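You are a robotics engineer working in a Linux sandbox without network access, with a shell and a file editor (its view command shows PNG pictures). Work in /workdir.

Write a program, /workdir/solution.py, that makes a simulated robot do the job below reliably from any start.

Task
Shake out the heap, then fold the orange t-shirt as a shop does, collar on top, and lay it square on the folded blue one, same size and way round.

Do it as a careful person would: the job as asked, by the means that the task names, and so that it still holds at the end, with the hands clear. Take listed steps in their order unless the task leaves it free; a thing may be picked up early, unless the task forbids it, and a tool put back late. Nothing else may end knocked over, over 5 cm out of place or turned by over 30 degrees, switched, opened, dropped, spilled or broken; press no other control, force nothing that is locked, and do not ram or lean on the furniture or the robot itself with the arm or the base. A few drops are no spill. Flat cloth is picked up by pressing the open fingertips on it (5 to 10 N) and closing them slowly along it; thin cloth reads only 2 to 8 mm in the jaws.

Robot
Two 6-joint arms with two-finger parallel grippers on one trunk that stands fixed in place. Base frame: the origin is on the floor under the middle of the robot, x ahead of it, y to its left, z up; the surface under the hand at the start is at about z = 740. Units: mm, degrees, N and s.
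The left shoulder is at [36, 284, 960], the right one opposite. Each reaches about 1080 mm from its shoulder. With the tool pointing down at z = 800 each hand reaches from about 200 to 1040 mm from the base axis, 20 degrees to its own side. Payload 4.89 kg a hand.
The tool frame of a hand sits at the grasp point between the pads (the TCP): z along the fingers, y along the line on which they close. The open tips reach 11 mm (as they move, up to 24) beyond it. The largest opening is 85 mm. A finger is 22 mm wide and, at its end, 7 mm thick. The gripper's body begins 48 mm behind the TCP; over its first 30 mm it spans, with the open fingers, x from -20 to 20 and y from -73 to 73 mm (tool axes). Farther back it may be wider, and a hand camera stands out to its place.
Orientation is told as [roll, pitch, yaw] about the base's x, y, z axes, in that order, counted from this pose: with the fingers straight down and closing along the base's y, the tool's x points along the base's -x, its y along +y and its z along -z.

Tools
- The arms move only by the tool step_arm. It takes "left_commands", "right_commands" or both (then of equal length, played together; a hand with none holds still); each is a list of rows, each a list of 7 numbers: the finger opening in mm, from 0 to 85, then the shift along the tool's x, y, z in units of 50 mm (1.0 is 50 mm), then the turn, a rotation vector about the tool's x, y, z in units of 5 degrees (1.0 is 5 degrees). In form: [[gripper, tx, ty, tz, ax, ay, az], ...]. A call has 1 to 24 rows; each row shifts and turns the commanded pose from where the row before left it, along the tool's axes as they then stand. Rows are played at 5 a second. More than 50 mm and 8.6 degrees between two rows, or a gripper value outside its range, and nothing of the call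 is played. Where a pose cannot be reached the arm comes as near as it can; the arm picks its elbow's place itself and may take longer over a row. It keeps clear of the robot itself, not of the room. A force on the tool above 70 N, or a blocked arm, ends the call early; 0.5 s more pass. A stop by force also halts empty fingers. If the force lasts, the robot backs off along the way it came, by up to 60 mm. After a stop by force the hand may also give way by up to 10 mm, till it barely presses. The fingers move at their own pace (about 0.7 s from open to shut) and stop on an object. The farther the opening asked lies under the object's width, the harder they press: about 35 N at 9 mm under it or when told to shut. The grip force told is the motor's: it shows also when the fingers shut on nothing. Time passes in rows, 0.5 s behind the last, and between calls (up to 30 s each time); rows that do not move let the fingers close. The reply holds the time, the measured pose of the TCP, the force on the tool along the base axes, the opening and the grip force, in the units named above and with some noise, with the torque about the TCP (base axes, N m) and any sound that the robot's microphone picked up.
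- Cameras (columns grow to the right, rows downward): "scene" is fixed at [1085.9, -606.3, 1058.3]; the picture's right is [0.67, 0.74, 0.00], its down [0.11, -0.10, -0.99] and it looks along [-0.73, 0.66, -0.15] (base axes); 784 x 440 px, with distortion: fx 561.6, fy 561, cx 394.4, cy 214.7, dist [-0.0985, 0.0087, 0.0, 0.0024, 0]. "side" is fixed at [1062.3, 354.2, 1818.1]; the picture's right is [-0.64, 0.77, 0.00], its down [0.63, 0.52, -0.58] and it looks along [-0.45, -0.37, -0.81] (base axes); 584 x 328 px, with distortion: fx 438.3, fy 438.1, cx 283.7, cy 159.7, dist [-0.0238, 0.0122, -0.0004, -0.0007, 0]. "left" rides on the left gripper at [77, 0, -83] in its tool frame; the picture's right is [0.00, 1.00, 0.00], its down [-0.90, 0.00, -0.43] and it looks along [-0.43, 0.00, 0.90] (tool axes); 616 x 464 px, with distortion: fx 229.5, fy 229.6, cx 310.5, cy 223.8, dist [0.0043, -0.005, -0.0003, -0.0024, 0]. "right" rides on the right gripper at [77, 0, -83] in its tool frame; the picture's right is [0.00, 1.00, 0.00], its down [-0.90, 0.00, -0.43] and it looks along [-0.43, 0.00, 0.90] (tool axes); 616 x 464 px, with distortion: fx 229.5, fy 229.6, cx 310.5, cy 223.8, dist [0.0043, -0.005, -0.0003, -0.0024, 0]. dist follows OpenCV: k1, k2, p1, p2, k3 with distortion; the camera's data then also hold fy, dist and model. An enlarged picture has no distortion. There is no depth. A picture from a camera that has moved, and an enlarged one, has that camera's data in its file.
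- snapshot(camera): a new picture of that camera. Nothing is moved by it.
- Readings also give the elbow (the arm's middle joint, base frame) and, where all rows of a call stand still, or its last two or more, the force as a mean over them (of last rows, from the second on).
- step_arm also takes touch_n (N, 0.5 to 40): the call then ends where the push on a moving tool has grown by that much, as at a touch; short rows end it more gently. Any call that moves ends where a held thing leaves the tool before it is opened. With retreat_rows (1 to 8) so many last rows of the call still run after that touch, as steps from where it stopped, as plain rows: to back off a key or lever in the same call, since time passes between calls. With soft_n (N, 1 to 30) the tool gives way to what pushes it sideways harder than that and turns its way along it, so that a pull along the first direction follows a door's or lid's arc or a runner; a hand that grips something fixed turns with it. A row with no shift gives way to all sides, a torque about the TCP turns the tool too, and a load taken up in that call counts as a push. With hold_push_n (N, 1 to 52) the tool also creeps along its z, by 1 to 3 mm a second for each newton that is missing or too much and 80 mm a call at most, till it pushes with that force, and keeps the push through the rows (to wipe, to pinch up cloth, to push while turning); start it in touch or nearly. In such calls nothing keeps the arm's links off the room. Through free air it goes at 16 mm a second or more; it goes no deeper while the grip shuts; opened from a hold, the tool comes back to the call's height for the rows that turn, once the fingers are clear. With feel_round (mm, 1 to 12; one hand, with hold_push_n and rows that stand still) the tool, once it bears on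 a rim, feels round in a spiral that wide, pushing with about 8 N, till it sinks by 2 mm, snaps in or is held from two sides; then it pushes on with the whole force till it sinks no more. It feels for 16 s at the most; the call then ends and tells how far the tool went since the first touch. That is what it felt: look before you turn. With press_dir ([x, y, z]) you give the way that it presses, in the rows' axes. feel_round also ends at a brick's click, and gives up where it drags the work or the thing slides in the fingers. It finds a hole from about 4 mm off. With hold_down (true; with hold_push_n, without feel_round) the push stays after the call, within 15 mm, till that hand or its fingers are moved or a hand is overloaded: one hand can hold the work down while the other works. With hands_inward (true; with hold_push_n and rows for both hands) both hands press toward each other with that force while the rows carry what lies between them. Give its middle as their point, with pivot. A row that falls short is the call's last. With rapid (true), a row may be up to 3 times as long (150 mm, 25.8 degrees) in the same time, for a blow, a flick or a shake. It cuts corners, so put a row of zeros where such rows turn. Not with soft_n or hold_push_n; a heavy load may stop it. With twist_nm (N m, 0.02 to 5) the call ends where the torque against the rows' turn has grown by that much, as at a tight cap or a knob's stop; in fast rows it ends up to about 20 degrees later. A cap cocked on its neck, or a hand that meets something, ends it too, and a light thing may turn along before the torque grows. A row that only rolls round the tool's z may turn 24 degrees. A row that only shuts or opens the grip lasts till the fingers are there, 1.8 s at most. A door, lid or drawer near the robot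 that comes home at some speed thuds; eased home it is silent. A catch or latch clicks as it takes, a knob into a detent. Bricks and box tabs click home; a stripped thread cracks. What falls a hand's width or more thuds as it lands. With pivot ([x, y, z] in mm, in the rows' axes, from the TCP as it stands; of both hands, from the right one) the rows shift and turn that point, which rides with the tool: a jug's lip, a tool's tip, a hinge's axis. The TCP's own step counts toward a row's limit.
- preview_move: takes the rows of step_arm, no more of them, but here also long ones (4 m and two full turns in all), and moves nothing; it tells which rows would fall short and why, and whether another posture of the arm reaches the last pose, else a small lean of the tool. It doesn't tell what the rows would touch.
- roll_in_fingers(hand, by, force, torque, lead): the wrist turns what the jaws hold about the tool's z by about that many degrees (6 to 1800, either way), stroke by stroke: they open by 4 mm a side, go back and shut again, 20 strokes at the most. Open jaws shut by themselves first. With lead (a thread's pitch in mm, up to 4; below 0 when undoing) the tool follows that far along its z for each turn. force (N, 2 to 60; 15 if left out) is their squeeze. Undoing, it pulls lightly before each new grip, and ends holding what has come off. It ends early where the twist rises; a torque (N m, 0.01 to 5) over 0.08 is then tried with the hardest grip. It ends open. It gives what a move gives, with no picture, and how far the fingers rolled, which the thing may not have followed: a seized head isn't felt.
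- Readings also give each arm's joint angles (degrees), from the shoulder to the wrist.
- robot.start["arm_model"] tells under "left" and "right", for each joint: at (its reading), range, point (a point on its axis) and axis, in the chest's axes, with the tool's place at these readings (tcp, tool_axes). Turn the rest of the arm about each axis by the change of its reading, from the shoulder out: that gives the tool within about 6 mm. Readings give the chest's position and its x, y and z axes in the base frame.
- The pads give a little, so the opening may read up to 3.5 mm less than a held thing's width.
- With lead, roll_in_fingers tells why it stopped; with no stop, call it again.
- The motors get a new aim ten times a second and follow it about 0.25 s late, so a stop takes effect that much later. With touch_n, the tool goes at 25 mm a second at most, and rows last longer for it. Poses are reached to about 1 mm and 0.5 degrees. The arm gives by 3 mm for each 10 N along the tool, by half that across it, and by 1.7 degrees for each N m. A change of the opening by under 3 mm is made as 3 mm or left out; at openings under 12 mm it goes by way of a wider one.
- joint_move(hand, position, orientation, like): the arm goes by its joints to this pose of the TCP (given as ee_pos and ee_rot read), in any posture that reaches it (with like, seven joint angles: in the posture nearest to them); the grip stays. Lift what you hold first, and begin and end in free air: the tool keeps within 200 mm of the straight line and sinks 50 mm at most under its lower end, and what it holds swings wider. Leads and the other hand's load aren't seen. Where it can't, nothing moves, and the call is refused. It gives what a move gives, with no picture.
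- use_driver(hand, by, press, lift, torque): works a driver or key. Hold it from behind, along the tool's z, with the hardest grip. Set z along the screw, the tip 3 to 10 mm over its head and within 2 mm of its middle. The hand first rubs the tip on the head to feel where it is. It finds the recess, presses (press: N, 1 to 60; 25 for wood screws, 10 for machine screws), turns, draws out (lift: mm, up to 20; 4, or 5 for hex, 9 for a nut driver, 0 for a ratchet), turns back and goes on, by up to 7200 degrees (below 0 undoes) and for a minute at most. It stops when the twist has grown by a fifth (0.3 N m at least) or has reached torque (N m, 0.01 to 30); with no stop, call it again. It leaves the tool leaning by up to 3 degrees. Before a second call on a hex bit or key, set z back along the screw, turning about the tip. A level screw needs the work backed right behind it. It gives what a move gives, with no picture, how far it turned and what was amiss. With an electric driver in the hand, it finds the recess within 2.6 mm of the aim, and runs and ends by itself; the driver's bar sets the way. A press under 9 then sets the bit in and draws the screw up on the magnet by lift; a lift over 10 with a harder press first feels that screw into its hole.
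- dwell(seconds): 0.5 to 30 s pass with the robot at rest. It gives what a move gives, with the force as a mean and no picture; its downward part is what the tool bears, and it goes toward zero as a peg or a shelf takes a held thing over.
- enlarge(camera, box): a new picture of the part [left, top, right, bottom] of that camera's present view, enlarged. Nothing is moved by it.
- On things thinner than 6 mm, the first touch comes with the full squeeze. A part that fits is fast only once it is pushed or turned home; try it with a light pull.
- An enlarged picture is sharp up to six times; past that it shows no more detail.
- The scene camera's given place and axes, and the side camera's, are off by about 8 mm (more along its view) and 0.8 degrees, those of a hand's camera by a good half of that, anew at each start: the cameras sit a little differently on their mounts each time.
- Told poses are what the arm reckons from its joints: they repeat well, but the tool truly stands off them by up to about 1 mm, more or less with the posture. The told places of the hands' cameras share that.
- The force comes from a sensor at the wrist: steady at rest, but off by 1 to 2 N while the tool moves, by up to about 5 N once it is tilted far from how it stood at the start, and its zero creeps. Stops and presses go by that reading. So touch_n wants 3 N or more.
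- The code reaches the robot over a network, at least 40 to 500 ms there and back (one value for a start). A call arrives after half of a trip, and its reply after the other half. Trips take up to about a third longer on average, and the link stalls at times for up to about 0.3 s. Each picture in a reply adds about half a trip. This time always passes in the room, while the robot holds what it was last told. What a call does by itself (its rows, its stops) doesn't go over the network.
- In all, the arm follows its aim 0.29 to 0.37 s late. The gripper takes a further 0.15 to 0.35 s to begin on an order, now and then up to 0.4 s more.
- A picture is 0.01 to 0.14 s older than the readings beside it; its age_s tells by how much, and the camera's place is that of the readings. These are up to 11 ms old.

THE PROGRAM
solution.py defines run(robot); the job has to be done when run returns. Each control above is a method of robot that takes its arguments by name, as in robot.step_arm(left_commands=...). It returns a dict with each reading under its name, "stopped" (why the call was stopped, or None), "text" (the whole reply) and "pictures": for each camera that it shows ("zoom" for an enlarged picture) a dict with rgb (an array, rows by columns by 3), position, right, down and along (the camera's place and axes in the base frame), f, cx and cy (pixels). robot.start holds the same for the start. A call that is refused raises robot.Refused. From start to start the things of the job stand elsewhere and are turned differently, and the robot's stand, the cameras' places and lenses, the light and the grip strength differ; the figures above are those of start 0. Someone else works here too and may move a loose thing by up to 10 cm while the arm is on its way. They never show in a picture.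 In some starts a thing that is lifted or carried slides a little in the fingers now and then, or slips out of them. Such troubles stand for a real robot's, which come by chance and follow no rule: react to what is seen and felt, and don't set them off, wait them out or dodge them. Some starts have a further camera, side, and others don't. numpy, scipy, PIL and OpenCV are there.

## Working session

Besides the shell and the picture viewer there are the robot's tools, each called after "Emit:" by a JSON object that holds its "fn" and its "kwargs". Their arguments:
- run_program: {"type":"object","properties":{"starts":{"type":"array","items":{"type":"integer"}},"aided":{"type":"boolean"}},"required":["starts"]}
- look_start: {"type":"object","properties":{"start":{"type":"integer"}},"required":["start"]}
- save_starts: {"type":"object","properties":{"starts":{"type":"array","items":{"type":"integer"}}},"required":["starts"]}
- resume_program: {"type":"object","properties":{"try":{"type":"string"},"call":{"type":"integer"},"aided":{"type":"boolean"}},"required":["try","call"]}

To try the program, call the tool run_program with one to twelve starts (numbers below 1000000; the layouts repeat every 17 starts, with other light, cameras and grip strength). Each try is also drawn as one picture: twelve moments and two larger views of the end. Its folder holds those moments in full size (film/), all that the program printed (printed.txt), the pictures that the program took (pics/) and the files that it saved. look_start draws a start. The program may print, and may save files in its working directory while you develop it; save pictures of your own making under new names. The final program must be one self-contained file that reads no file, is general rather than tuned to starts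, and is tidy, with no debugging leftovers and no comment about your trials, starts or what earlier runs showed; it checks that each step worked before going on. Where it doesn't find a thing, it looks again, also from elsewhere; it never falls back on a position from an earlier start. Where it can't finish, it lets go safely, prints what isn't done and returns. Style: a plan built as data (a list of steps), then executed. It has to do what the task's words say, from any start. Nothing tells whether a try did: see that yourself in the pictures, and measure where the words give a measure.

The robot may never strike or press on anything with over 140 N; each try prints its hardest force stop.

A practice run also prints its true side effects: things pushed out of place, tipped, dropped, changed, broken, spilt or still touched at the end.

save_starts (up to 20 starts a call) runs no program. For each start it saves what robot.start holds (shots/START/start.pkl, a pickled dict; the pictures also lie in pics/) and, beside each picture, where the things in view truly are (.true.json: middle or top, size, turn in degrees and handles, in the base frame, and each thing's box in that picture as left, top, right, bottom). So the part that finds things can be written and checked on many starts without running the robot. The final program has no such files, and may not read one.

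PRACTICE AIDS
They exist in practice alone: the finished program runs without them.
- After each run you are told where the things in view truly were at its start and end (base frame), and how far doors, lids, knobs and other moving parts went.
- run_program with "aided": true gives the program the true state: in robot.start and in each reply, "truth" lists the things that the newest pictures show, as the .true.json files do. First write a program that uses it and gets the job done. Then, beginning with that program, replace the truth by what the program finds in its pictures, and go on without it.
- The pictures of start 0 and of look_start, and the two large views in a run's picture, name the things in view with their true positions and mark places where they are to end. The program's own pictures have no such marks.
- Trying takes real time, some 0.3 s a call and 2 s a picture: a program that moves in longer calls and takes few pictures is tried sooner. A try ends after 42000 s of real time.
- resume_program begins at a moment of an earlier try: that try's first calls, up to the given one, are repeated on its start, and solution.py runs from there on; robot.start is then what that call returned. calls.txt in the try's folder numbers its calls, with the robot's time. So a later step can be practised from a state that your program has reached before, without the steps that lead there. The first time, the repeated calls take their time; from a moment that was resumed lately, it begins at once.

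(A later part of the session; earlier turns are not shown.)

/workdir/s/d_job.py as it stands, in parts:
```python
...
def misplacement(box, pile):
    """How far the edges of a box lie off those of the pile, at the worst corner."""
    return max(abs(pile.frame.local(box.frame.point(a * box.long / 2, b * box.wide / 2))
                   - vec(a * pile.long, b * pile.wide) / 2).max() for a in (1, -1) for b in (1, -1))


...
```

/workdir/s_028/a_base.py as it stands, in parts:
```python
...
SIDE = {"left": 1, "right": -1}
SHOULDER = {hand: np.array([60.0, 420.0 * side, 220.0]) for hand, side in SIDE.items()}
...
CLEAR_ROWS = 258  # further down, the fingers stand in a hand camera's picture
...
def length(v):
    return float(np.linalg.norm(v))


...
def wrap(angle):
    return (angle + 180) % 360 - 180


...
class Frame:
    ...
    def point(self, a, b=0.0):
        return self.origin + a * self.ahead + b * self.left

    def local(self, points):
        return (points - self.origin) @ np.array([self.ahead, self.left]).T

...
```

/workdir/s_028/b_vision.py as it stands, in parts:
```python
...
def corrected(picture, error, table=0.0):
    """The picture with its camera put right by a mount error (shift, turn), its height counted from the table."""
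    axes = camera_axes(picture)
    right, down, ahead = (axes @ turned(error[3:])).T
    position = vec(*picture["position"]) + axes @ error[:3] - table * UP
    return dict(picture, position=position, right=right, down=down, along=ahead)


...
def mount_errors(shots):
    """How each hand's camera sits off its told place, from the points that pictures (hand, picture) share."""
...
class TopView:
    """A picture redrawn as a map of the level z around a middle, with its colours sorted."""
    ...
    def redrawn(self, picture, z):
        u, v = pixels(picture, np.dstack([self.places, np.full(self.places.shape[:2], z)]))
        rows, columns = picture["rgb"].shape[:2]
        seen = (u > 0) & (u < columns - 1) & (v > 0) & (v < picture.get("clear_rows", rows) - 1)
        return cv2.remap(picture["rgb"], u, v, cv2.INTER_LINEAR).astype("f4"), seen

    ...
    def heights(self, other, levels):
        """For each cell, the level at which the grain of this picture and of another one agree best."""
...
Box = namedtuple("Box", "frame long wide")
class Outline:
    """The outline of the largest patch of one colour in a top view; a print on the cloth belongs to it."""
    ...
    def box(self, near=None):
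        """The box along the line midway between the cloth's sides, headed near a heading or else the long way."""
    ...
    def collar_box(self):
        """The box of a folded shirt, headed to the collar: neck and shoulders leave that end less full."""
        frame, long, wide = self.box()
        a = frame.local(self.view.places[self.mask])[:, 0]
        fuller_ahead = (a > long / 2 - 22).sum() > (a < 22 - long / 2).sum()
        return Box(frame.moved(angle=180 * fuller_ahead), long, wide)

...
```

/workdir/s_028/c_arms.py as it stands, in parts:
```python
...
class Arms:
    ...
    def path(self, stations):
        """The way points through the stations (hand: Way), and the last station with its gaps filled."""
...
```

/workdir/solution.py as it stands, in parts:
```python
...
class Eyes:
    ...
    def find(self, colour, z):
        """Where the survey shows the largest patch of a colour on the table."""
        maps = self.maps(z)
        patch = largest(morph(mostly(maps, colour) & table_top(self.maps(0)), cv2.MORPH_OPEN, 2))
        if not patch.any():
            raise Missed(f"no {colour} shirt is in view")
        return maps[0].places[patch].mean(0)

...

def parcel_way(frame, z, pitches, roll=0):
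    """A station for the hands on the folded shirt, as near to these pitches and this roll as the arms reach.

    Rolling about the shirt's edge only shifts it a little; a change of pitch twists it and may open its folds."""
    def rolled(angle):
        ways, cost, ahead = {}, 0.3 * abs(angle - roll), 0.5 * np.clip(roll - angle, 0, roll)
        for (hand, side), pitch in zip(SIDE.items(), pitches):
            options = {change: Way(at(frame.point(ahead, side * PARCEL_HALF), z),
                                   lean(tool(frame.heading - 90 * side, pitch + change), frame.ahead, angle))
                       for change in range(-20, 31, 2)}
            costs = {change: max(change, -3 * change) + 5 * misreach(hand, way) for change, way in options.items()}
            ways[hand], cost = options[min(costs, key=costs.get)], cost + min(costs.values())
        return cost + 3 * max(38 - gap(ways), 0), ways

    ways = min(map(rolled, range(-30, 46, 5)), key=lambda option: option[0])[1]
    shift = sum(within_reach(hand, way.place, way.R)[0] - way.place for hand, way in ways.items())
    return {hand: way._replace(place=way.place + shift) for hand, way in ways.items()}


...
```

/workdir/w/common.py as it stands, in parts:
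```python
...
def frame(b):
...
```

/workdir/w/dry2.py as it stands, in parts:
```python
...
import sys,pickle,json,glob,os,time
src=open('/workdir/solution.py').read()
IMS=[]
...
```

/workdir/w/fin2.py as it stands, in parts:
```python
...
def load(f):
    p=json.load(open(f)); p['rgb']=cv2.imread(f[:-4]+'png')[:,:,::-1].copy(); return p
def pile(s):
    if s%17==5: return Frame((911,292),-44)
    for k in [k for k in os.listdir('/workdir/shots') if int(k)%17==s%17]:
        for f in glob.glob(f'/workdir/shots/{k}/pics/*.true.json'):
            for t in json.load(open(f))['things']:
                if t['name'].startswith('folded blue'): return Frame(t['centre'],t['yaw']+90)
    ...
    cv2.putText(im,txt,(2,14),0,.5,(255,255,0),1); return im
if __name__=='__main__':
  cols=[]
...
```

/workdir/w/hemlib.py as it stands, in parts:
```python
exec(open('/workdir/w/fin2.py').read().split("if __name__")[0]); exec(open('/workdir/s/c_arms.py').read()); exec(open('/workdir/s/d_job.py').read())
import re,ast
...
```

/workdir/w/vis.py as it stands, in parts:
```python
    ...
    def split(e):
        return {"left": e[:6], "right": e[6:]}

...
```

```bash
cd /workdir; md5sum solution.py; python w/fin2.py 028 340 341 342 343 344 345 && cp w/o.jpg w/o1.jpg && python w/fin2.py 028 346 347 348 349 350 351 && cp w/o.jpg w/o2.jpg && python -c "
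import cv2,numpy as np
cv2.imwrite('w/o.jpg',np.vstack([cv2.imread('w/o1.jpg'),cv2.imread('w/o2.jpg')]),[1,92])" && echo drawn
python - <<'P'
import numpy as np, math, glob, json, os
# start: (blue centre, yaw), orange middle, neck
D={340:((786,262,-135),(776,268),(855,182)),341:((830,360,-134),(825,368),(906,294)),342:((429,191,-85),(418,184),(525,194)),
343:((474,240,-91),(469,242),(582,241)),344:((581,248,-91),(571,240),(687,230)),345:((911,292,-134),(908,296),(987,208)),
346:(None,(861,263),(942,185)),347:((837,290,-133),(826,305),(925,232)),348:((862,255,-128),(854,265),(953,211)),
349:((842,283,-134),(840,288),(909,196)),350:((395,245,-89),(387,240),(504,230)),351:((415,95,-90),(408,90),(523,75))}
for s,(b,m,n) in D.items():
    if b is None:
        for k in [k for k in os.listdir('shots') if int(k)%17==s%17]:
            for f in glob.glob(f'shots/{k}/pics/*.true.json'):
                for t in json.load(open(f))['things']:
                    if t['name'].startswith('folded blue'): b=(*t['centre'][:2],t['yaw'])
    h=math.radians(b[2]+90); A=np.array([[math.cos(h),math.sin(h)],[-math.sin(h),math.cos(h)]])
    print(s,b,'middle a,b',(A@(np.array(m)-b[:2])).round(),'neck a,b',(A@(np.array(n)-b[:2])).round())
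P
```

```text
fbe73d906ddd5ca6d3927c3e0308d7ea  solution.py
340 224x182 turn -2.5 fill 0.89 bulge R/L [4. 7.] edges a [ 2. -3.] b [-0. -8.] collar b -9 | pile seen vs true [-6. -2.] 1
341 226x183 turn 0.8 fill 0.89 bulge R/L [3. 3.] edges a [4. 2.] b [7. 2.] collar b 4 | pile seen vs true [-4.  2.] 1
342 223x198 turn -1.4 fill 0.88 bulge R/L [4. 5.] edges a [-0. -4.] b [-9.  0.] collar b -7 | pile seen vs true [ 4. -6.] 1
343 229x194 turn -0.2 fill 0.90 bulge R/L [4. 6.] edges a [4. 5.] b [0. 5.] collar b 1 | pile seen vs true [-8.  2.] 1
344 234x214 turn -0.3 fill 0.87 bulge R/L [ 5. 12.] edges a [-2.  3.] b [-18.   7.] collar b -16 | pile seen vs true [-1.  5.] 1
345 231x205 turn -2.5 fill 0.88 bulge R/L [7. 6.] edges a [3. 3.] b [-12.   7.] collar b -10 | pile seen vs true [-8. -1.] 0
346 228x196 turn -1.1 fill 0.89 bulge R/L [6. 4.] edges a [-2. -3.] b [-5.  1.] collar b 3 | pile seen vs true [-8. -1.] 0
347 236x186 turn 1.5 fill 0.91 bulge R/L [2. 1.] edges a [-3.  5.] b [5. 4.] collar b 16 | pile seen vs true [-4. -2.] 1
348 230x193 turn 0.6 fill 0.88 bulge R/L [4. 5.] edges a [-0.  1.] b [0. 5.] collar b 19 | pile seen vs true [-15.  -3.] 0
349 223x197 turn -8.0 fill 0.90 bulge R/L [6. 5.] edges a [1. 4.] b [-12.   9.] collar b -18 | pile seen vs true [-4. -1.] 1
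350 237x188 turn -2.0 fill 0.90 bulge R/L [4. 5.] edges a [-2.  8.] b [-8. -8.] collar b -20 | pile seen vs true [-4.  1.] 1
351 229x189 turn -2.7 fill 0.89 bulge R/L [4. 8.] edges a [3. 6.] b [-7. -4.] collar b -20 | pile seen vs true [1. 0.] 1
drawn
340 (786, 262, -135) middle a,b [-11.  -3.] neck a,b [105.  -8.]
341 (830, 360, -134) middle a,b [-9.  2.] neck a,b [101.   5.]
342 (429, 191, -85) middle a,b [-12.  -6.] neck a,b [96. -5.]
343 (474, 240, -91) middle a,b [-5.  2.] neck a,b [108.   3.]
344 (581, 248, -91) middle a,b [-10.  -8.] neck a,b [106. -16.]
345 (911, 292, -134) middle a,b [-5.  1.] neck a,b [113.  -8.]
346 (872.0, 254.0, -137.0) middle a,b [-14.  -2.] neck a,b [98.  4.]
347 (837, 290, -133) middle a,b [-18.   3.] neck a,b [104.  18.]
348 (862, 255, -128) middle a,b [-12.   3.] neck a,b [99. 21.]
349 (842, 283, -134) middle a,b [-5.  2.] neck a,b [109. -16.]
350 (395, 245, -89) middle a,b [-8. -5.] neck a,b [109. -17.]
351 (415, 95, -90) middle a,b [-7. -5.] neck a,b [108. -20.]
```

View /workdir/w/o.jpg

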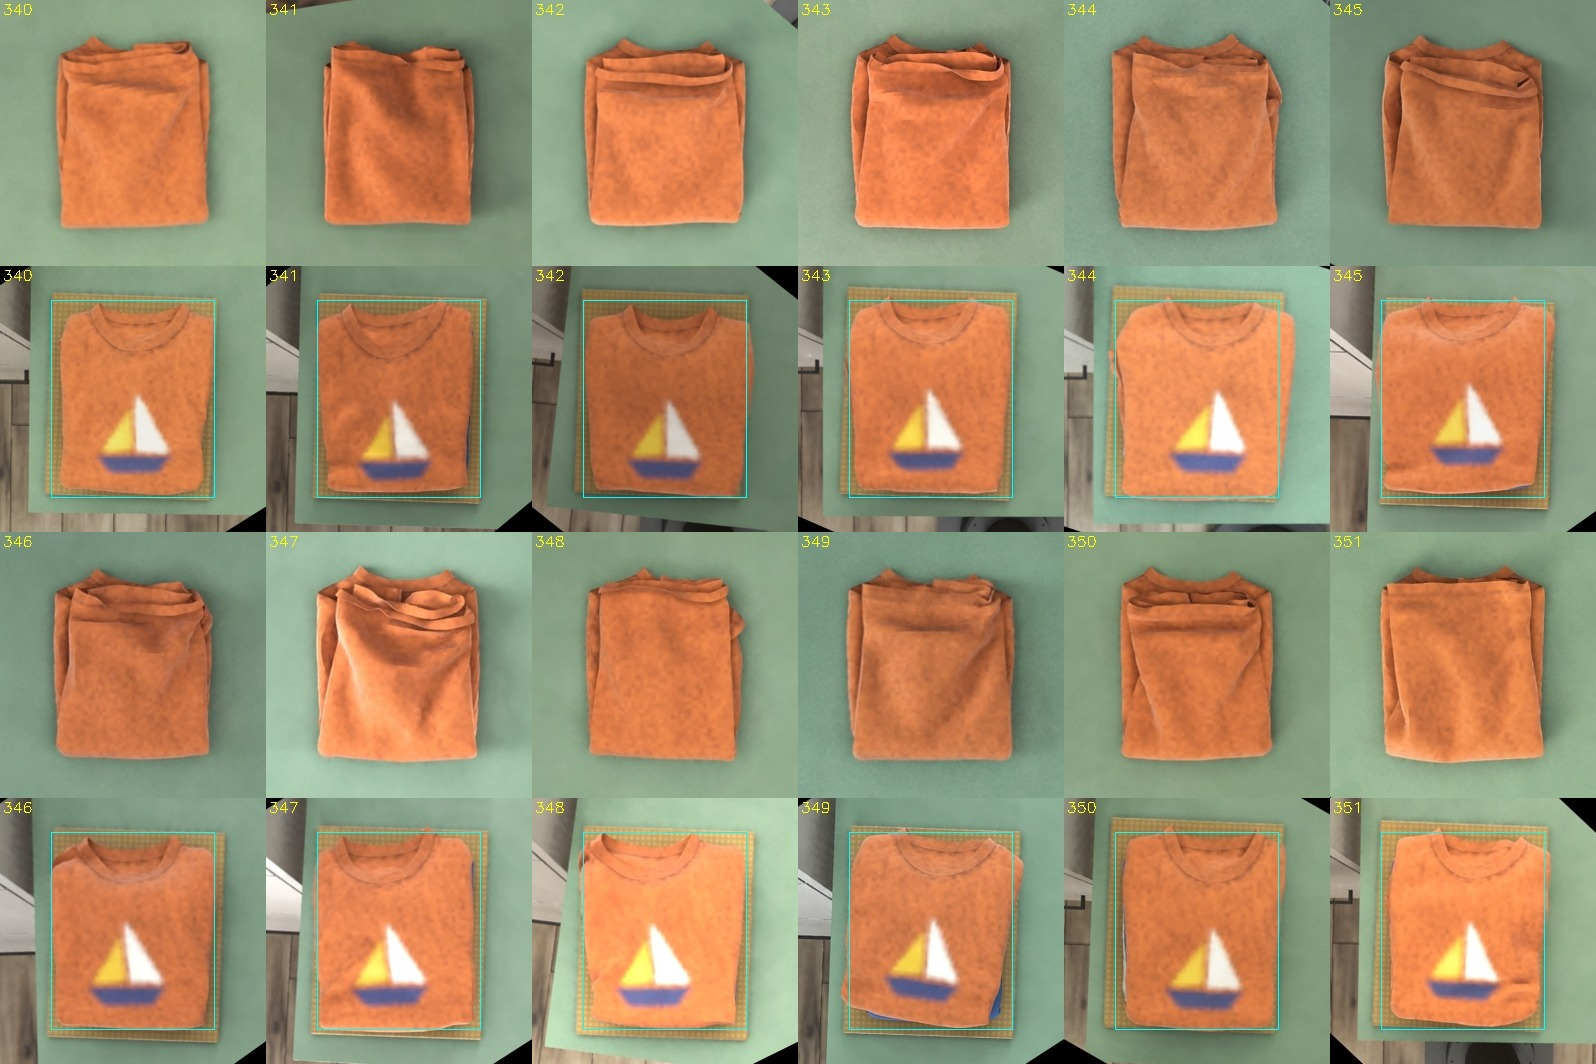

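```bash
cd /workdir; ls runs/028_start349 runs/028_start349/pics | head -120; tail -22 runs/028_start349/calls.txt | cut -c1-200; cat w/trail.py
```

```text
runs/028_start349:
calls.txt
film
film.png
pics
printed.txt
solution.py

runs/028_start349/pics:
000_left.json
000_left.png
000_right.json
000_right.png
000_scene.json
000_scene.png
000_side.json
000_side.png
002_left.json
002_left.png
003_right.json
003_right.png
006_left.json
006_left.png
007_right.json
007_right.png
009_left.json
009_left.png
010_right.json
010_right.png
018_zoom.json
018_zoom.png
020_zoom.json
020_zoom.png
023_zoom.json
023_zoom.png
026_left.json
026_left.png
027_right.json
027_right.png
038_zoom.json
038_zoom.png
041_left.json
041_left.png
042_right.json
042_right.png
050_zoom.json
050_zoom.png
053_left.json
053_left.png
054_right.json
054_right.png
062_zoom.json
062_zoom.png
065_left.json
065_left.png
066_right.json
066_right.png
074_zoom.json
074_zoom.png
076_left.json
076_left.png
077_right.json
077_right.png
085_zoom.json
085_zoom.png
087_zoom.json
087_zoom.png
090_zoom.json
090_zoom.png
092_left.json
092_left.png
093_right.json
093_right.png
097_left.json
097_left.png
098_right.json
098_right.png
103_zoom.json
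103_zoom.png
61 129.9 s step_arm
62 132.9 s step_arm
63 135.1 s step_arm
64 137.8 s step_arm
65 140.4 s step_arm
66 140.7 s enlarge
67 143.3 s step_arm
68 143.7 s enlarge
69 145.4 s step_arm
70 145.7 s enlarge
71 149.0 s step_arm
72 149.3 s snapshot
73 149.8 s snapshot
74 153.0 s step_arm
75 159.1 s step_arm
76 159.4 s snapshot
77 159.9 s snapshot
78 163.1 s step_arm
79 166.1 s step_arm
80 169.4 s step_arm
81 169.7 s enlarge
82 172.3 s step_arm
# trail.py N run_start...: strip, parcel and first lay on the pile, with the collar's offset at each
import sys; a=sys.argv[1:]; exec(open('/workdir/w/fin2.py').read().split("if __name__")[0])
N=int(a[0]); cols=[]
for name in a[1:]:
    run,s=name.split('_'); s=int(s); d=f'/workdir/runs/{run}_start{s}'
    Z=[load(f) for f in sorted(glob.glob(d+'/pics/*zoom.json'),key=lambda f:int(os.path.basename(f).split('_')[0]))]
    P=pile(s); j=len(Z)-1
    while TopView(Z[j],P.origin,130,784,2.).blue.sum()<6000: j-=1
    v=TopView(Z[j],P.origin,200,784); Pc=Outline(v,v.blue).collar_box().frame
    out=name; col=[]
    for k,z,S in ((j-3,743,470),(j-2,752,310)):
        v=TopView(Z[k],vec(650,-150),520,z,1.); o=Outline(v,v.orange); B=o.box(45); F=B.frame; n=F.local(o.neck(F))
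        out+=f' | {B.long:.0f}x{B.wide:.0f} h {F.heading:.1f} neck {n[1]:.0f}'
        if S>400: out+=' mid '+str([round(o.sides(F,x).mean()) for x in (-170,-120,-40,40,120,190)])+' w '+str([round(np.ptp(o.sides(F,x))) for x in (-170,-120,-40,40,120,190)])
        else: out+=' mid '+str([round(o.sides(F,x).mean()) for x in (-70,0,90)])
        col.append(draw(Z[k],F.moved(angle=180),z-735,S,N,name))
    v=TopView(Z[j+1],P.origin,260,806); o=Outline(v,v.orange); B=o.box(Pc.heading); n=o.neck(B.frame.moved(angle=180))
    out+=f' | {B.long:.0f}x{B.wide:.0f} turn {wrap(B.frame.heading-Pc.heading):.1f} off {Pc.local(B.frame.origin).round()} neck own {B.frame.local(n)[1]:.0f} pile {Pc.local(n)[1]:.0f}'
    col.append(draw(Z[j+1],Pc,66,310,N,name,1)); cols.append(np.vstack(col)); print(out)
cv2.imwrite('/workdir/w/o.jpg',np.hstack(cols[:1600//N])[:,:,::-1],[1,92])
```

View /workdir/runs/028_start349/film.png

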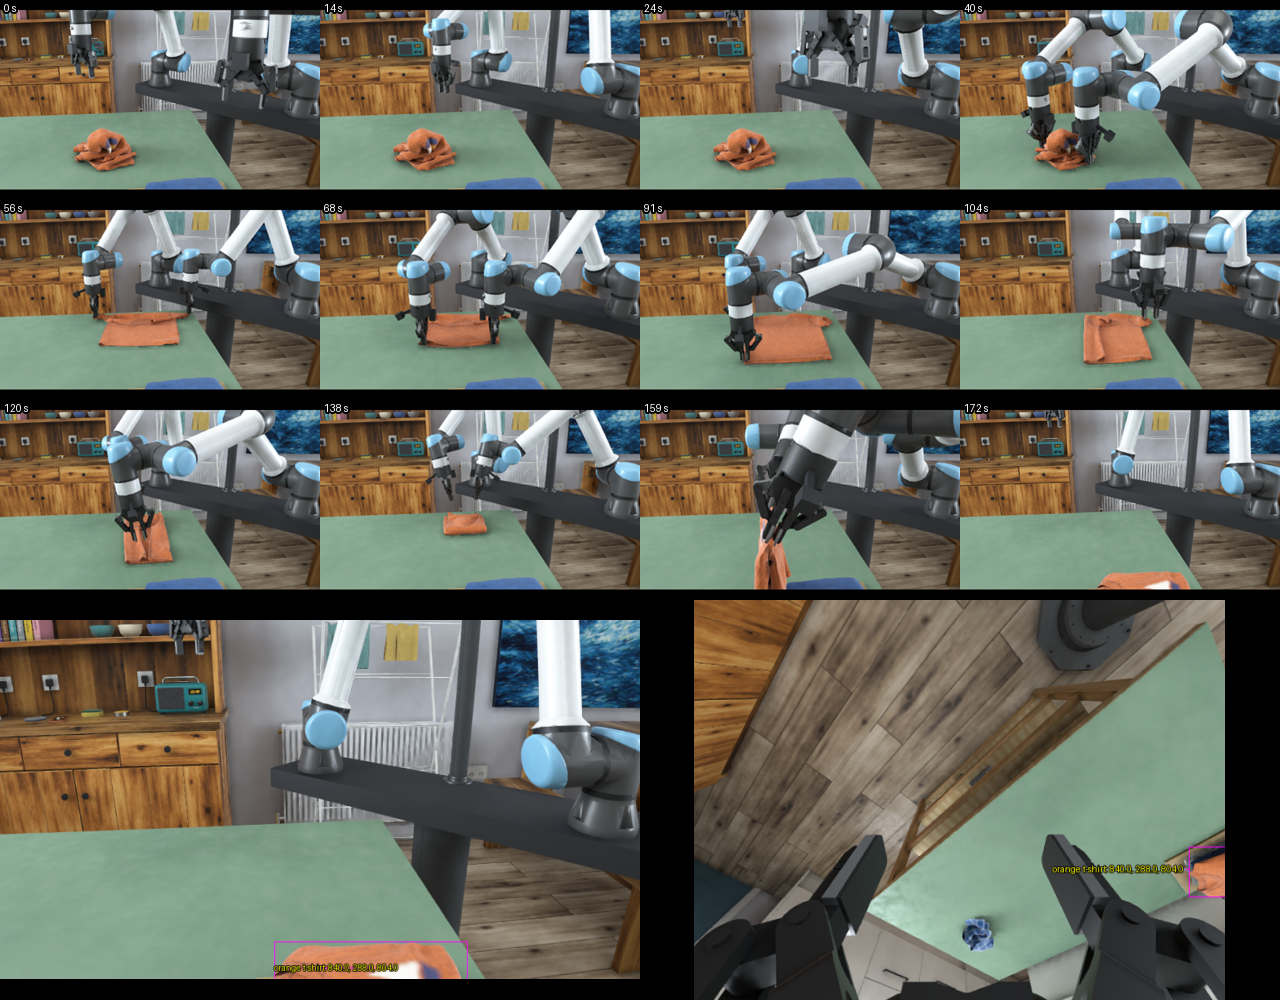

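```bash
cd /workdir; cat > w/fp.py <<'P'
# fp.py run_start...: replay measure_pile and follow_pile on the saved pictures
import sys; ARGS=sys.argv[1:]; exec(open('/workdir/w/fin2.py').read().split("if __name__")[0])
exec(open('/workdir/s/c_arms.py').read()); exec(open('/workdir/s/d_job.py').read())
num=lambda f:int(os.path.basename(f).split('_')[0])
def replay(name):
    run_,s=name.split('_'); s=int(s); d=f'/workdir/runs/{run_}_start{s}'
    fs=sorted(glob.glob(d+'/pics/*.json'),key=num); fs=[f for f in fs if not f.endswith('true.json')]
    H=[(f.split('_')[-1][:-5],f) for f in fs if f.endswith(('left.json','right.json'))]
    cache=f'/workdir/w/err_{name}.pkl'
    if os.path.exists(cache): E=pickle.load(open(cache,'rb'))
    else:
        E=mount_errors([(h,load(f)) for h,f in H[:8]]); pickle.dump(E,open(cache,'wb'))
    Z=[f for f in fs if f.endswith('zoom.json')]; P=pile(s)
    hand=min(SIDE,key=lambda h:abs(length(P.origin-SHOULDER[h][:2])-520))
    j=len(Z)-1
    while TopView(load(Z[j]),P.origin,130,784,2.).blue.sum()<6000: j-=1
    pics=[corrected(load(f),E[hand],740.) for f in Z[j-1:j+1]]
    v=TopView(pics[-1],P.origin,264,50); o=Outline(v,v.blue)
    c=TopView(pics[-1],o.middle,130,50,cell=1.5); z=np.median(c.heights(pics[0],np.arange(-10.,130,2))[c.blue])
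    v=TopView(pics[-1],P.origin,264,z); o=Outline(v,v.blue); b=o.collar_box(); pl=Box(b.frame,b.long+11,b.wide+11)
    G=[(h,f) for h,f in H if num(Z[j])<num(f)<num(Z[j+1])][-2:]
    views=[TopView(corrected(dict(load(f),clear_rows=CLEAR_ROWS),E[h],740.),pl.frame.origin,280,z) for h,f in G]
    last=corrected(load(Z[j+1]),E[hand],740.)
    return P,pl,z,views,last
if __name__=='__main__':
  tiles=[]
  for name in ARGS:
    P,pl,z,views,last=replay(name)
    out=f'{name} pile {pl.long:.0f}x{pl.wide:.0f} z {z:.0f} vs true {P.local(pl.frame.origin).round()} {wrap(pl.frame.heading-P.heading):.1f}'
    try:
        o=Outline(views[0],views[0].blue|views[1].blue); box=o.box(pl.frame.heading)
        mf=max(abs(box.long+11-pl.long),abs(box.wide+11-pl.wide)); mp=misplacement(pl._replace(frame=box.frame),pl)
        out+=f' | glance {box.long+11:.0f}x{box.wide+11:.0f} at {pl.frame.local(box.frame.origin).round()} {wrap(box.frame.heading-pl.frame.heading):.1f} fill {o.area/box.long/box.wide:.2f} misfit {mf:.0f} mispl {mp:.0f}'+(' TAKEN' if mf<10 and mp>15 else '')
    except (Missed,Spoilt) as e: out+=' | '+str(e)
    print(out)
    col=[]
    for v in views:
        im=(v.redrawn(v.picture,z)[0]*v.seen[...,None]).astype('u1'); 
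        cs=cv2.findContours(v.blue.astype('u1'),cv2.RETR_EXTERNAL,cv2.CHAIN_APPROX_NONE)[0]; cv2.drawContours(im,cs,-1,(255,255,0),1)
        cv2.polylines(im,[np.array([pl.frame.point(a*(pl.long-11)/2,b*(pl.wide-11)/2)-v.corner for a,b in((1,1),(1,-1),(-1,-1),(-1,1))]).astype('i4')],True,(255,0,255),1)
        im=cv2.resize(im[::-1][80:480,80:480].copy(),(266,266),interpolation=cv2.INTER_AREA); cv2.putText(im,name,(2,14),0,.5,(255,255,0),1); col.append(im)
    tiles.append(np.vstack(col))
  tiles+=[np.zeros_like(tiles[0])]*(-len(tiles)%6)
  cv2.imwrite('/workdir/w/o.jpg',np.vstack([np.hstack(tiles[i:i+6]) for i in range(0,min(len(tiles),12),6)])[:,:,::-1],[1,92]); print('drawn')
P
python w/fp.py 028_{340..351}
```

```text
028_340 pile 230x191 z 44 vs true [-4. -1.] 1.0 | glance 216x195 at [-4. -1.] -1.0 fill 0.92 misfit 14 mispl 6
028_341 pile 228x190 z 42 vs true [-3.  4.] 0.4 | glance 227x198 at [2. 0.] -3.4 fill 0.87 misfit 8 mispl 8
028_342 pile 230x191 z 40 vs true [ 0. -1.] 1.1 | glance 223x198 at [-4.  2.] -0.4 fill 0.85 misfit 7 mispl 5
028_343 pile 230x191 z 42 vs true [-2.  1.] 1.2 | glance 218x198 at [-5. -2.] -0.3 fill 0.83 misfit 12 mispl 5
028_344 pile 229x190 z 42 vs true [-2.  0.] 1.1 | glance 212x198 at [-8. -1.] 0.1 fill 0.86 misfit 17 mispl 8
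028_345 pile 228x191 z 44 vs true [-4. -0.] 0.8 | glance 203x187 at [35. 14.] -21.3 fill 0.65 misfit 25 mispl 77
028_346 pile 229x192 z 44 vs true [-6.  1.] 0.8 | glance 175x198 at [23. -4.] -1.8 fill 0.72 misfit 54 mispl 26
028_347 pile 228x190 z 44 vs true [-5.  3.] 1.3 | glance 239x203 at [6. 4.] -9.5 fill 0.71 misfit 13 mispl 24
028_348 pile 228x191 z 46 vs true [-5.  3.] 0.4 | glance 239x203 at [6. 2.] -8.8 fill 0.72 misfit 12 mispl 22
028_349 pile 230x192 z 42 vs true [-4.  2.] 1.1 | glance 238x199 at [2. 4.] -7.0 fill 0.78 misfit 8 mispl 19 TAKEN
028_350 pile 230x191 z 38 vs true [-1. -0.] 1.3 | glance 227x195 at [-2.  3.] -2.2 fill 0.85 misfit 4 mispl 7
028_351 pile 229x189 z 46 vs true [-1.  0.] 0.7 | glance 228x196 at [-0. -2.] -1.3 fill 0.81 misfit 7 mispl 4
drawn
```

View /workdir/w/o.jpg

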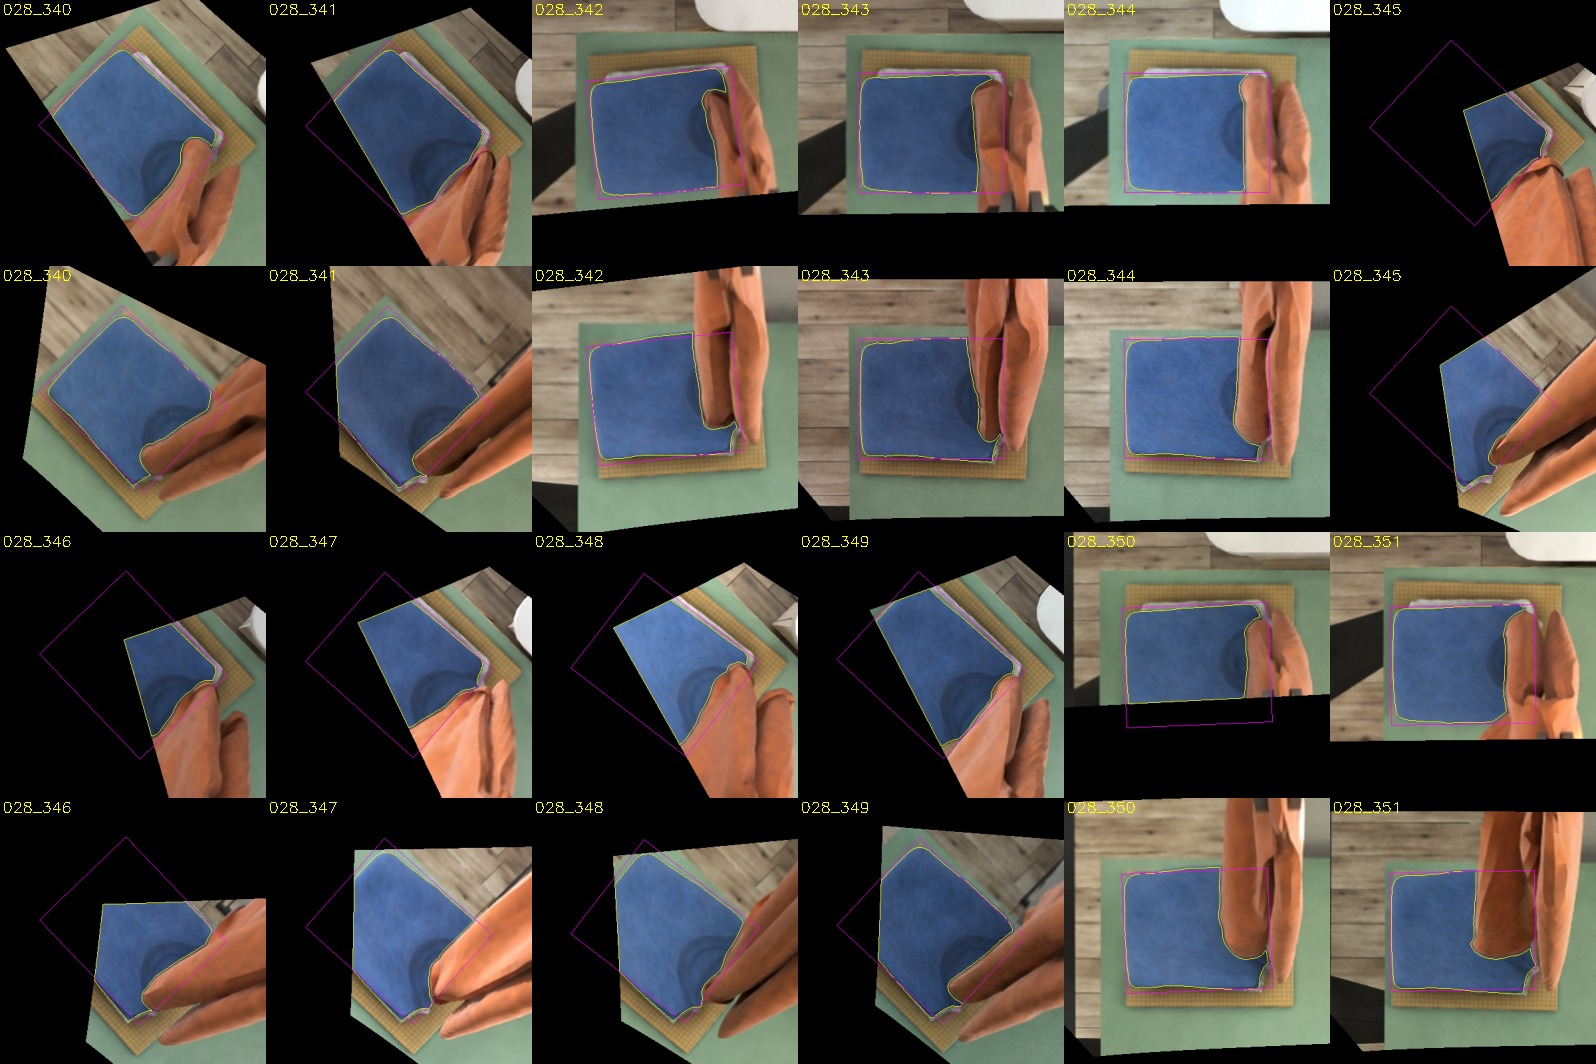

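```bash
cd /workdir; ls runs | sed 's/_start/ /' | awk '{a[$1]=a[$1]" "$2} END{for(k in a) print k, a[k]}' | sort | tail -12; for r in 019 020 021 022 023 024 025 026 028; do f=$(ls -d runs/${r}_* | head -1); python - "$f" <<'P'
import sys,re,hashlib
s=open(sys.argv[1]+'/solution.py').read()
i=s.find('def parcel_way'); j=s.find('\n\n\n',i)
print(sys.argv[1],hashlib.md5(s[i:j].encode()).hexdigest()[:6], re.findall(r'lifting = .*|arms.move\(station\(170.*|crossing = .*',s))
P
done
```

```text
016  10 12 15 16 4 6
017  1 14 2 3 7 8
019  204 209 210 213 215 217
020  12 16 204 217 3 8
021  309 310 317 319 321 322
022  16
023  309 322 323 324 325 328
024  327 329 330 331 332 333 334 335 336 337 338 339
025  1 10 15 16 3 7
026  10 13 15 16 5 7
027  0 1 10 12 13 14 15 16 2 4 6 8
028  340 341 342 343 344 345 346 347 348 349 350 351
runs/019_start204 0c1b4e ['lifting = [(edge.moved(to_collar * a), floor + z) for a, z in ((40, 110), (130, 210), (140, 240))]', 'crossing = swing(lifting[-1][0], beyond, job.pile_top + vec(235, 210))', 'arms.move(station(170, 170), station(115, 135), station(38, 60), station(0, 15))']
runs/020_start12 0c1b4e ['lifting = [(edge.moved(to_collar * a), floor + z) for a, z in ((40, 110), (130, 210), (140, 240))]', 'crossing = swing(lifting[-1][0], beyond, job.pile_top + vec(235, 210))', 'arms.move(station(170, 170), station(115, 135), station(38, 60), station(0, 15))']
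runs/021_start309 0c1b4e ['lifting = [(edge.moved(to_collar * a), floor + z) for a, z in ((40, 110), (130, 210), (140, 240))]', 'crossing = swing(lifting[-1][0], beyond, job.pile_top + vec(235, 210))', 'arms.move(station(170, 170), station(115, 135), station(38, 60), station(0, 15))']
runs/022_start16 0c1b4e ['lifting = [(edge.moved(to_collar * a), floor + z) for a, z in ((40, 110), (130, 210), (140, 240))]', 'crossing = swing(lifting[-1][0], beyond, job.pile_top + vec(235, 210))', 'arms.move(station(170, 170), station(115, 135), station(38, 60), station(0, 15))']
runs/023_start309 0c1b4e ['lifting = [(edge.moved(to_collar * a), floor + z) for a, z in ((40, 110), (130, 210), (140, 240))]', 'crossing = swing(lifting[-1][0], beyond, job.pile_top + vec(235, 210))', 'arms.move(station(170, 170), station(115, 135), station(38, 60), station(0, 15))']
runs/024_start327 0c1b4e ['lifting = [(edge.moved(to_collar * a), floor + z) for a, z in ((40, 110), (130, 210), (140, 240))]', 'crossing = swing(lifting[-1][0], beyond, job.pile_top + vec(235, 210))', 'arms.move(station(170, 170), station(115, 135), station(38, 60), station(0, 15))']
runs/025_start1 0c1b4e ['lifting = [(edge.moved(to_collar * a), floor + z) for a, z in ((40, 110), (130, 210), (140, 240))]', 'crossing = swing(lifting[-1][0], beyond, job.pile_top + vec(235, 210))', 'arms.move(station(170, 170), station(115, 135), station(38, 60), station(0, 15))']
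runs/026_start10 0c1b4e ['lifting = [(fold.moved(-a), z) for a, z in ((40, 110), (130, 210), (140, 240))]', 'crossing = swing(lifting[-1][0], beyond, job.pile_top + vec(235, 210))', 'arms.move(station(170, 170), station(115, 135), station(38, 60), station(0, 15))']
runs/028_start340 0c1b4e ['lifting = [(fold.moved(-a), z) for a, z in ((40, 110), (130, 210), (140, 240))]', 'crossing = swing(lifting[-1][0], beyond, job.pile_top + vec(235, 210))', 'arms.move(station(170, 170), station(115, 135), station(38, 60), station(0, 15))']
```

```bash
cd /workdir; python w/trail.py 200 028_{340..351} $(ls runs | grep -E '^02[34]_' | sed 's/start//') 2>&1 | cut -c1-230
```

```text
028_340 | 446x182 h 45.8 neck -4 mid [0, -1, -3, -2, -1, -1] w [181, 179, 170, 170, 168, 162] | 222x178 h 45.5 neck 4 mid [0, 0, 2] | 224x182 turn -2.5 off [ 1. -1.] neck own -3 pile -9
028_341 | 437x177 h 42.2 neck -3 mid [1, 0, -2, -1, 0, -2] w [174, 176, 171, 170, 169, 159] | 214x176 h 36.3 neck -8 mid [-1, 0, -1] | 226x183 turn 0.7 off [3. 4.] neck own -1 pile 4
028_342 | 433x191 h 42.7 neck -2 mid [1, -1, -4, -3, -1, -2] w [188, 190, 180, 181, 174, 161] | 217x187 h 40.6 neck 0 mid [1, 0, 1] | 223x198 turn -1.4 off [-2. -3.] neck own -1 pile -7
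028_343 | 448x188 h 54.7 neck 5 mid [0, 0, 0, 1, 0, 1] w [188, 187, 178, 177, 173, 164] | 225x186 h 56.6 neck 6 mid [2, 0, 2] | 229x194 turn -0.3 off [5. 3.] neck own -2 pile 1
028_344 | 444x197 h 42.4 neck -8 mid [0, 0, -3, -3, -1, 1] w [194, 196, 187, 181, 168, 160] | 227x197 h 42.7 neck -10 mid [-4, -2, 1] | 234x214 turn -0.2 off [ 0. -5.] neck own -10 pile -16
028_345 | 427x190 h 57.3 neck -1 mid [1, 0, -1, 0, 0, -2] w [185, 190, 181, 178, 170, 158] | 223x186 h 58.0 neck -1 mid [1, 0, 2] | 231x205 turn -2.4 off [ 3. -0.] neck own -5 pile -10
028_346 | 441x186 h 53.3 neck 1 mid [0, 0, -1, -2, 0, 2] w [184, 185, 177, 174, 165, 157] | 220x184 h 54.3 neck 6 mid [-1, 0, 0] | 228x196 turn -1.1 off [-2. -1.] neck own 6 pile 3
028_347 | 436x189 h 42.7 neck 8 mid [0, 0, -1, -1, -1, 3] w [187, 189, 184, 178, 169, 158] | 226x188 h 44.2 neck 7 mid [-1, 0, -2] | 236x186 turn 1.5 off [0. 5.] neck own 8 pile 16
028_348 | 448x184 h 54.0 neck 6 mid [-3, 1, 1, -1, -1, 2] w [178, 183, 175, 163, 156, 148] | 223x184 h 55.6 neck 18 mid [-4, -1, -2] | 230x193 turn 0.6 off [0. 2.] neck own 16 pile 19
028_349 | 448x193 h 45.0 neck -4 mid [-1, 0, 0, 0, 0, 0] w [190, 191, 185, 183, 175, 165] | 222x195 h 45.8 neck -1 mid [0, 0, 2] | 223x197 turn -7.9 off [4. 2.] neck own -5 pile -18
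028_350 | 436x181 h 46.2 neck -6 mid [0, 0, -2, 0, 0, -1] w [180, 180, 174, 173, 166, 158] | 223x177 h 45.5 neck -5 mid [0, 0, 0] | 237x188 turn -1.9 off [ 3. -6.] neck own -10 pile -20
028_351 | 448x193 h 50.2 neck -0 mid [-1, -2, -4, -3, -2, -2] w [192, 188, 183, 177, 166, 156] | 228x191 h 48.9 neck -1 mid [0, 0, 1] | 229x189 turn -2.7 off [ 4. -3.] neck own -12 pile -20
023_309 | 439x186 h 53.7 neck 3 mid [-3, 0, -3, -3, 0, 1] w [176, 186, 176, 174, 173, 162] | 217x183 h 55.2 neck 9 mid [1, 0, -1] | 224x185 turn 0.3 off [2. 0.] neck own 2 pile 3
023_322 | 437x193 h 45.1 neck 2 mid [0, 2, 0, 0, 0, 5] w [192, 190, 177, 170, 160, 159] | 231x194 h 47.1 neck 1 mid [-1, 1, 0] | 230x202 turn 0.2 off [-2.  0.] neck own -2 pile -1
023_323 | 442x195 h 43.2 neck -1 mid [1, -1, -4, -3, -1, 2] w [194, 193, 174, 171, 164, 152] | 222x192 h 42.6 neck -1 mid [0, 0, 0] | 227x191 turn -1.9 off [2. 1.] neck own -4 pile -7
023_324 | 442x178 h 44.5 neck 6 mid [-1, 0, 0, 0, 1, 0] w [175, 178, 172, 171, 166, 159] | 218x175 h 45.8 neck 6 mid [0, 0, 1] | 237x188 turn -0.3 off [2. 5.] neck own 15 pile 19
023_325 | 430x178 h 45.4 neck -6 mid [0, 0, -1, 0, 0, 2] w [178, 177, 171, 165, 155, 147] | 219x175 h 45.0 neck -3 mid [-1, 0, 0] | 226x185 turn -3.1 off [ 3. -4.] neck own -2 pile -12
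023_328 | 444x192 h 56.0 neck -6 mid [0, -1, -2, -1, -1, 1] w [191, 190, 178, 176, 167, 161] | 225x190 h 56.0 neck -1 mid [0, -1, 2] | 233x193 turn 1.7 off [-0.  4.] neck own 2 pile 9
024_327 | 441x185 h 48.6 neck 15 mid [1, -1, -1, 1, -1, -2] w [182, 183, 171, 159, 156, 149] | 221x182 h 45.8 neck 11 mid [1, 0, 2] | 232x197 turn -1.1 off [ 2. -1.] neck own 12 pile 9
024_329 | 441x184 h 52.9 neck -4 mid [2, 1, -1, -1, 0, 2] w [179, 183, 174, 171, 163, 158] | 221x182 h 52.7 neck -6 mid [1, 1, 2] | 230x192 turn -1.4 off [-2.  1.] neck own -8 pile -9
024_330 | 435x185 h 43.3 neck 6 mid [0, 0, 1, 1, 0, -3] w [183, 185, 176, 171, 165, 151] | 218x182 h 44.0 neck 8 mid [1, 0, 1] | 221x181 turn 1.7 off [-1.  8.] neck own 2 pile 14
024_331 | 436x190 h 51.5 neck -12 mid [0, -2, -5, -3, -2, 3] w [187, 186, 177, 175, 169, 161] | 221x186 h 51.4 neck -7 mid [-2, 0, -1] | 228x196 turn -0.6 off [ 0. -2.] neck own -10 pile -13
024_332 | 439x185 h 45.2 neck -2 mid [0, 0, 0, 0, 0, 3] w [184, 184, 177, 173, 168, 161] | 219x181 h 45.8 neck 1 mid [-1, 0, 1] | 230x192 turn 3.6 off [0. 4.] neck own -0 pile 11
024_333 | 441x190 h 45.0 neck -10 mid [1, -1, -2, -1, 0, 1] w [187, 186, 182, 175, 167, 154] | 219x188 h 44.7 neck -11 mid [0, 0, 1] | 226x197 turn -3.7 off [ 6. -3.] neck own -21 pile -31
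024_334 | 431x187 h 46.3 neck -2 mid [2, -1, -2, -1, -1, -3] w [182, 185, 175, 165, 158, 146] | 219x182 h 41.9 neck -6 mid [1, 0, 3] | 233x185 turn -0.1 off [ 7. -0.] neck own -12 pile -12
024_335 | 441x177 h 50.2 neck -2 mid [0, 0, 0, 0, 0, 0] w [177, 174, 168, 164, 157, 150] | 222x175 h 51.6 neck -1 mid [-1, -1, 1] | 220x172 turn 4.5 off [-6.  8.] neck own -9 pile 8
024_336 | 443x183 h 42.6 neck 0 mid [2, 0, 0, 0, 0, 1] w [179, 181, 171, 168, 160, 141] | 220x180 h 41.2 neck -1 mid [1, 0, 1] | 233x193 turn -1.9 off [ 6. -0.] neck own 0 pile -3
024_337 | 443x196 h 43.8 neck -5 mid [1, -1, -4, -3, -1, 0] w [195, 193, 183, 181, 175, 159] | 218x192 h 42.8 neck 1 mid [0, 0, 3] | 226x197 turn -0.6 off [9. 2.] neck own 2 pile 3
024_338 | 434x199 h 46.1 neck -6 mid [1, -2, 0, 1, -2, -4] w [198, 195, 178, 163, 155, 148] | 218x193 h 44.7 neck -8 mid [1, 0, 4] | 231x204 turn -3.2 off [3. 1.] neck own -5 pile -11
024_339 | 435x183 h 43.9 neck 3 mid [0, 0, 0, 0, -1, 2] w [180, 181, 176, 169, 157, 141] | 221x183 h 44.4 neck 3 mid [-1, -1, 0] | 226x204 turn -2.2 off [-3. -0.] neck own -11 pile -16
```

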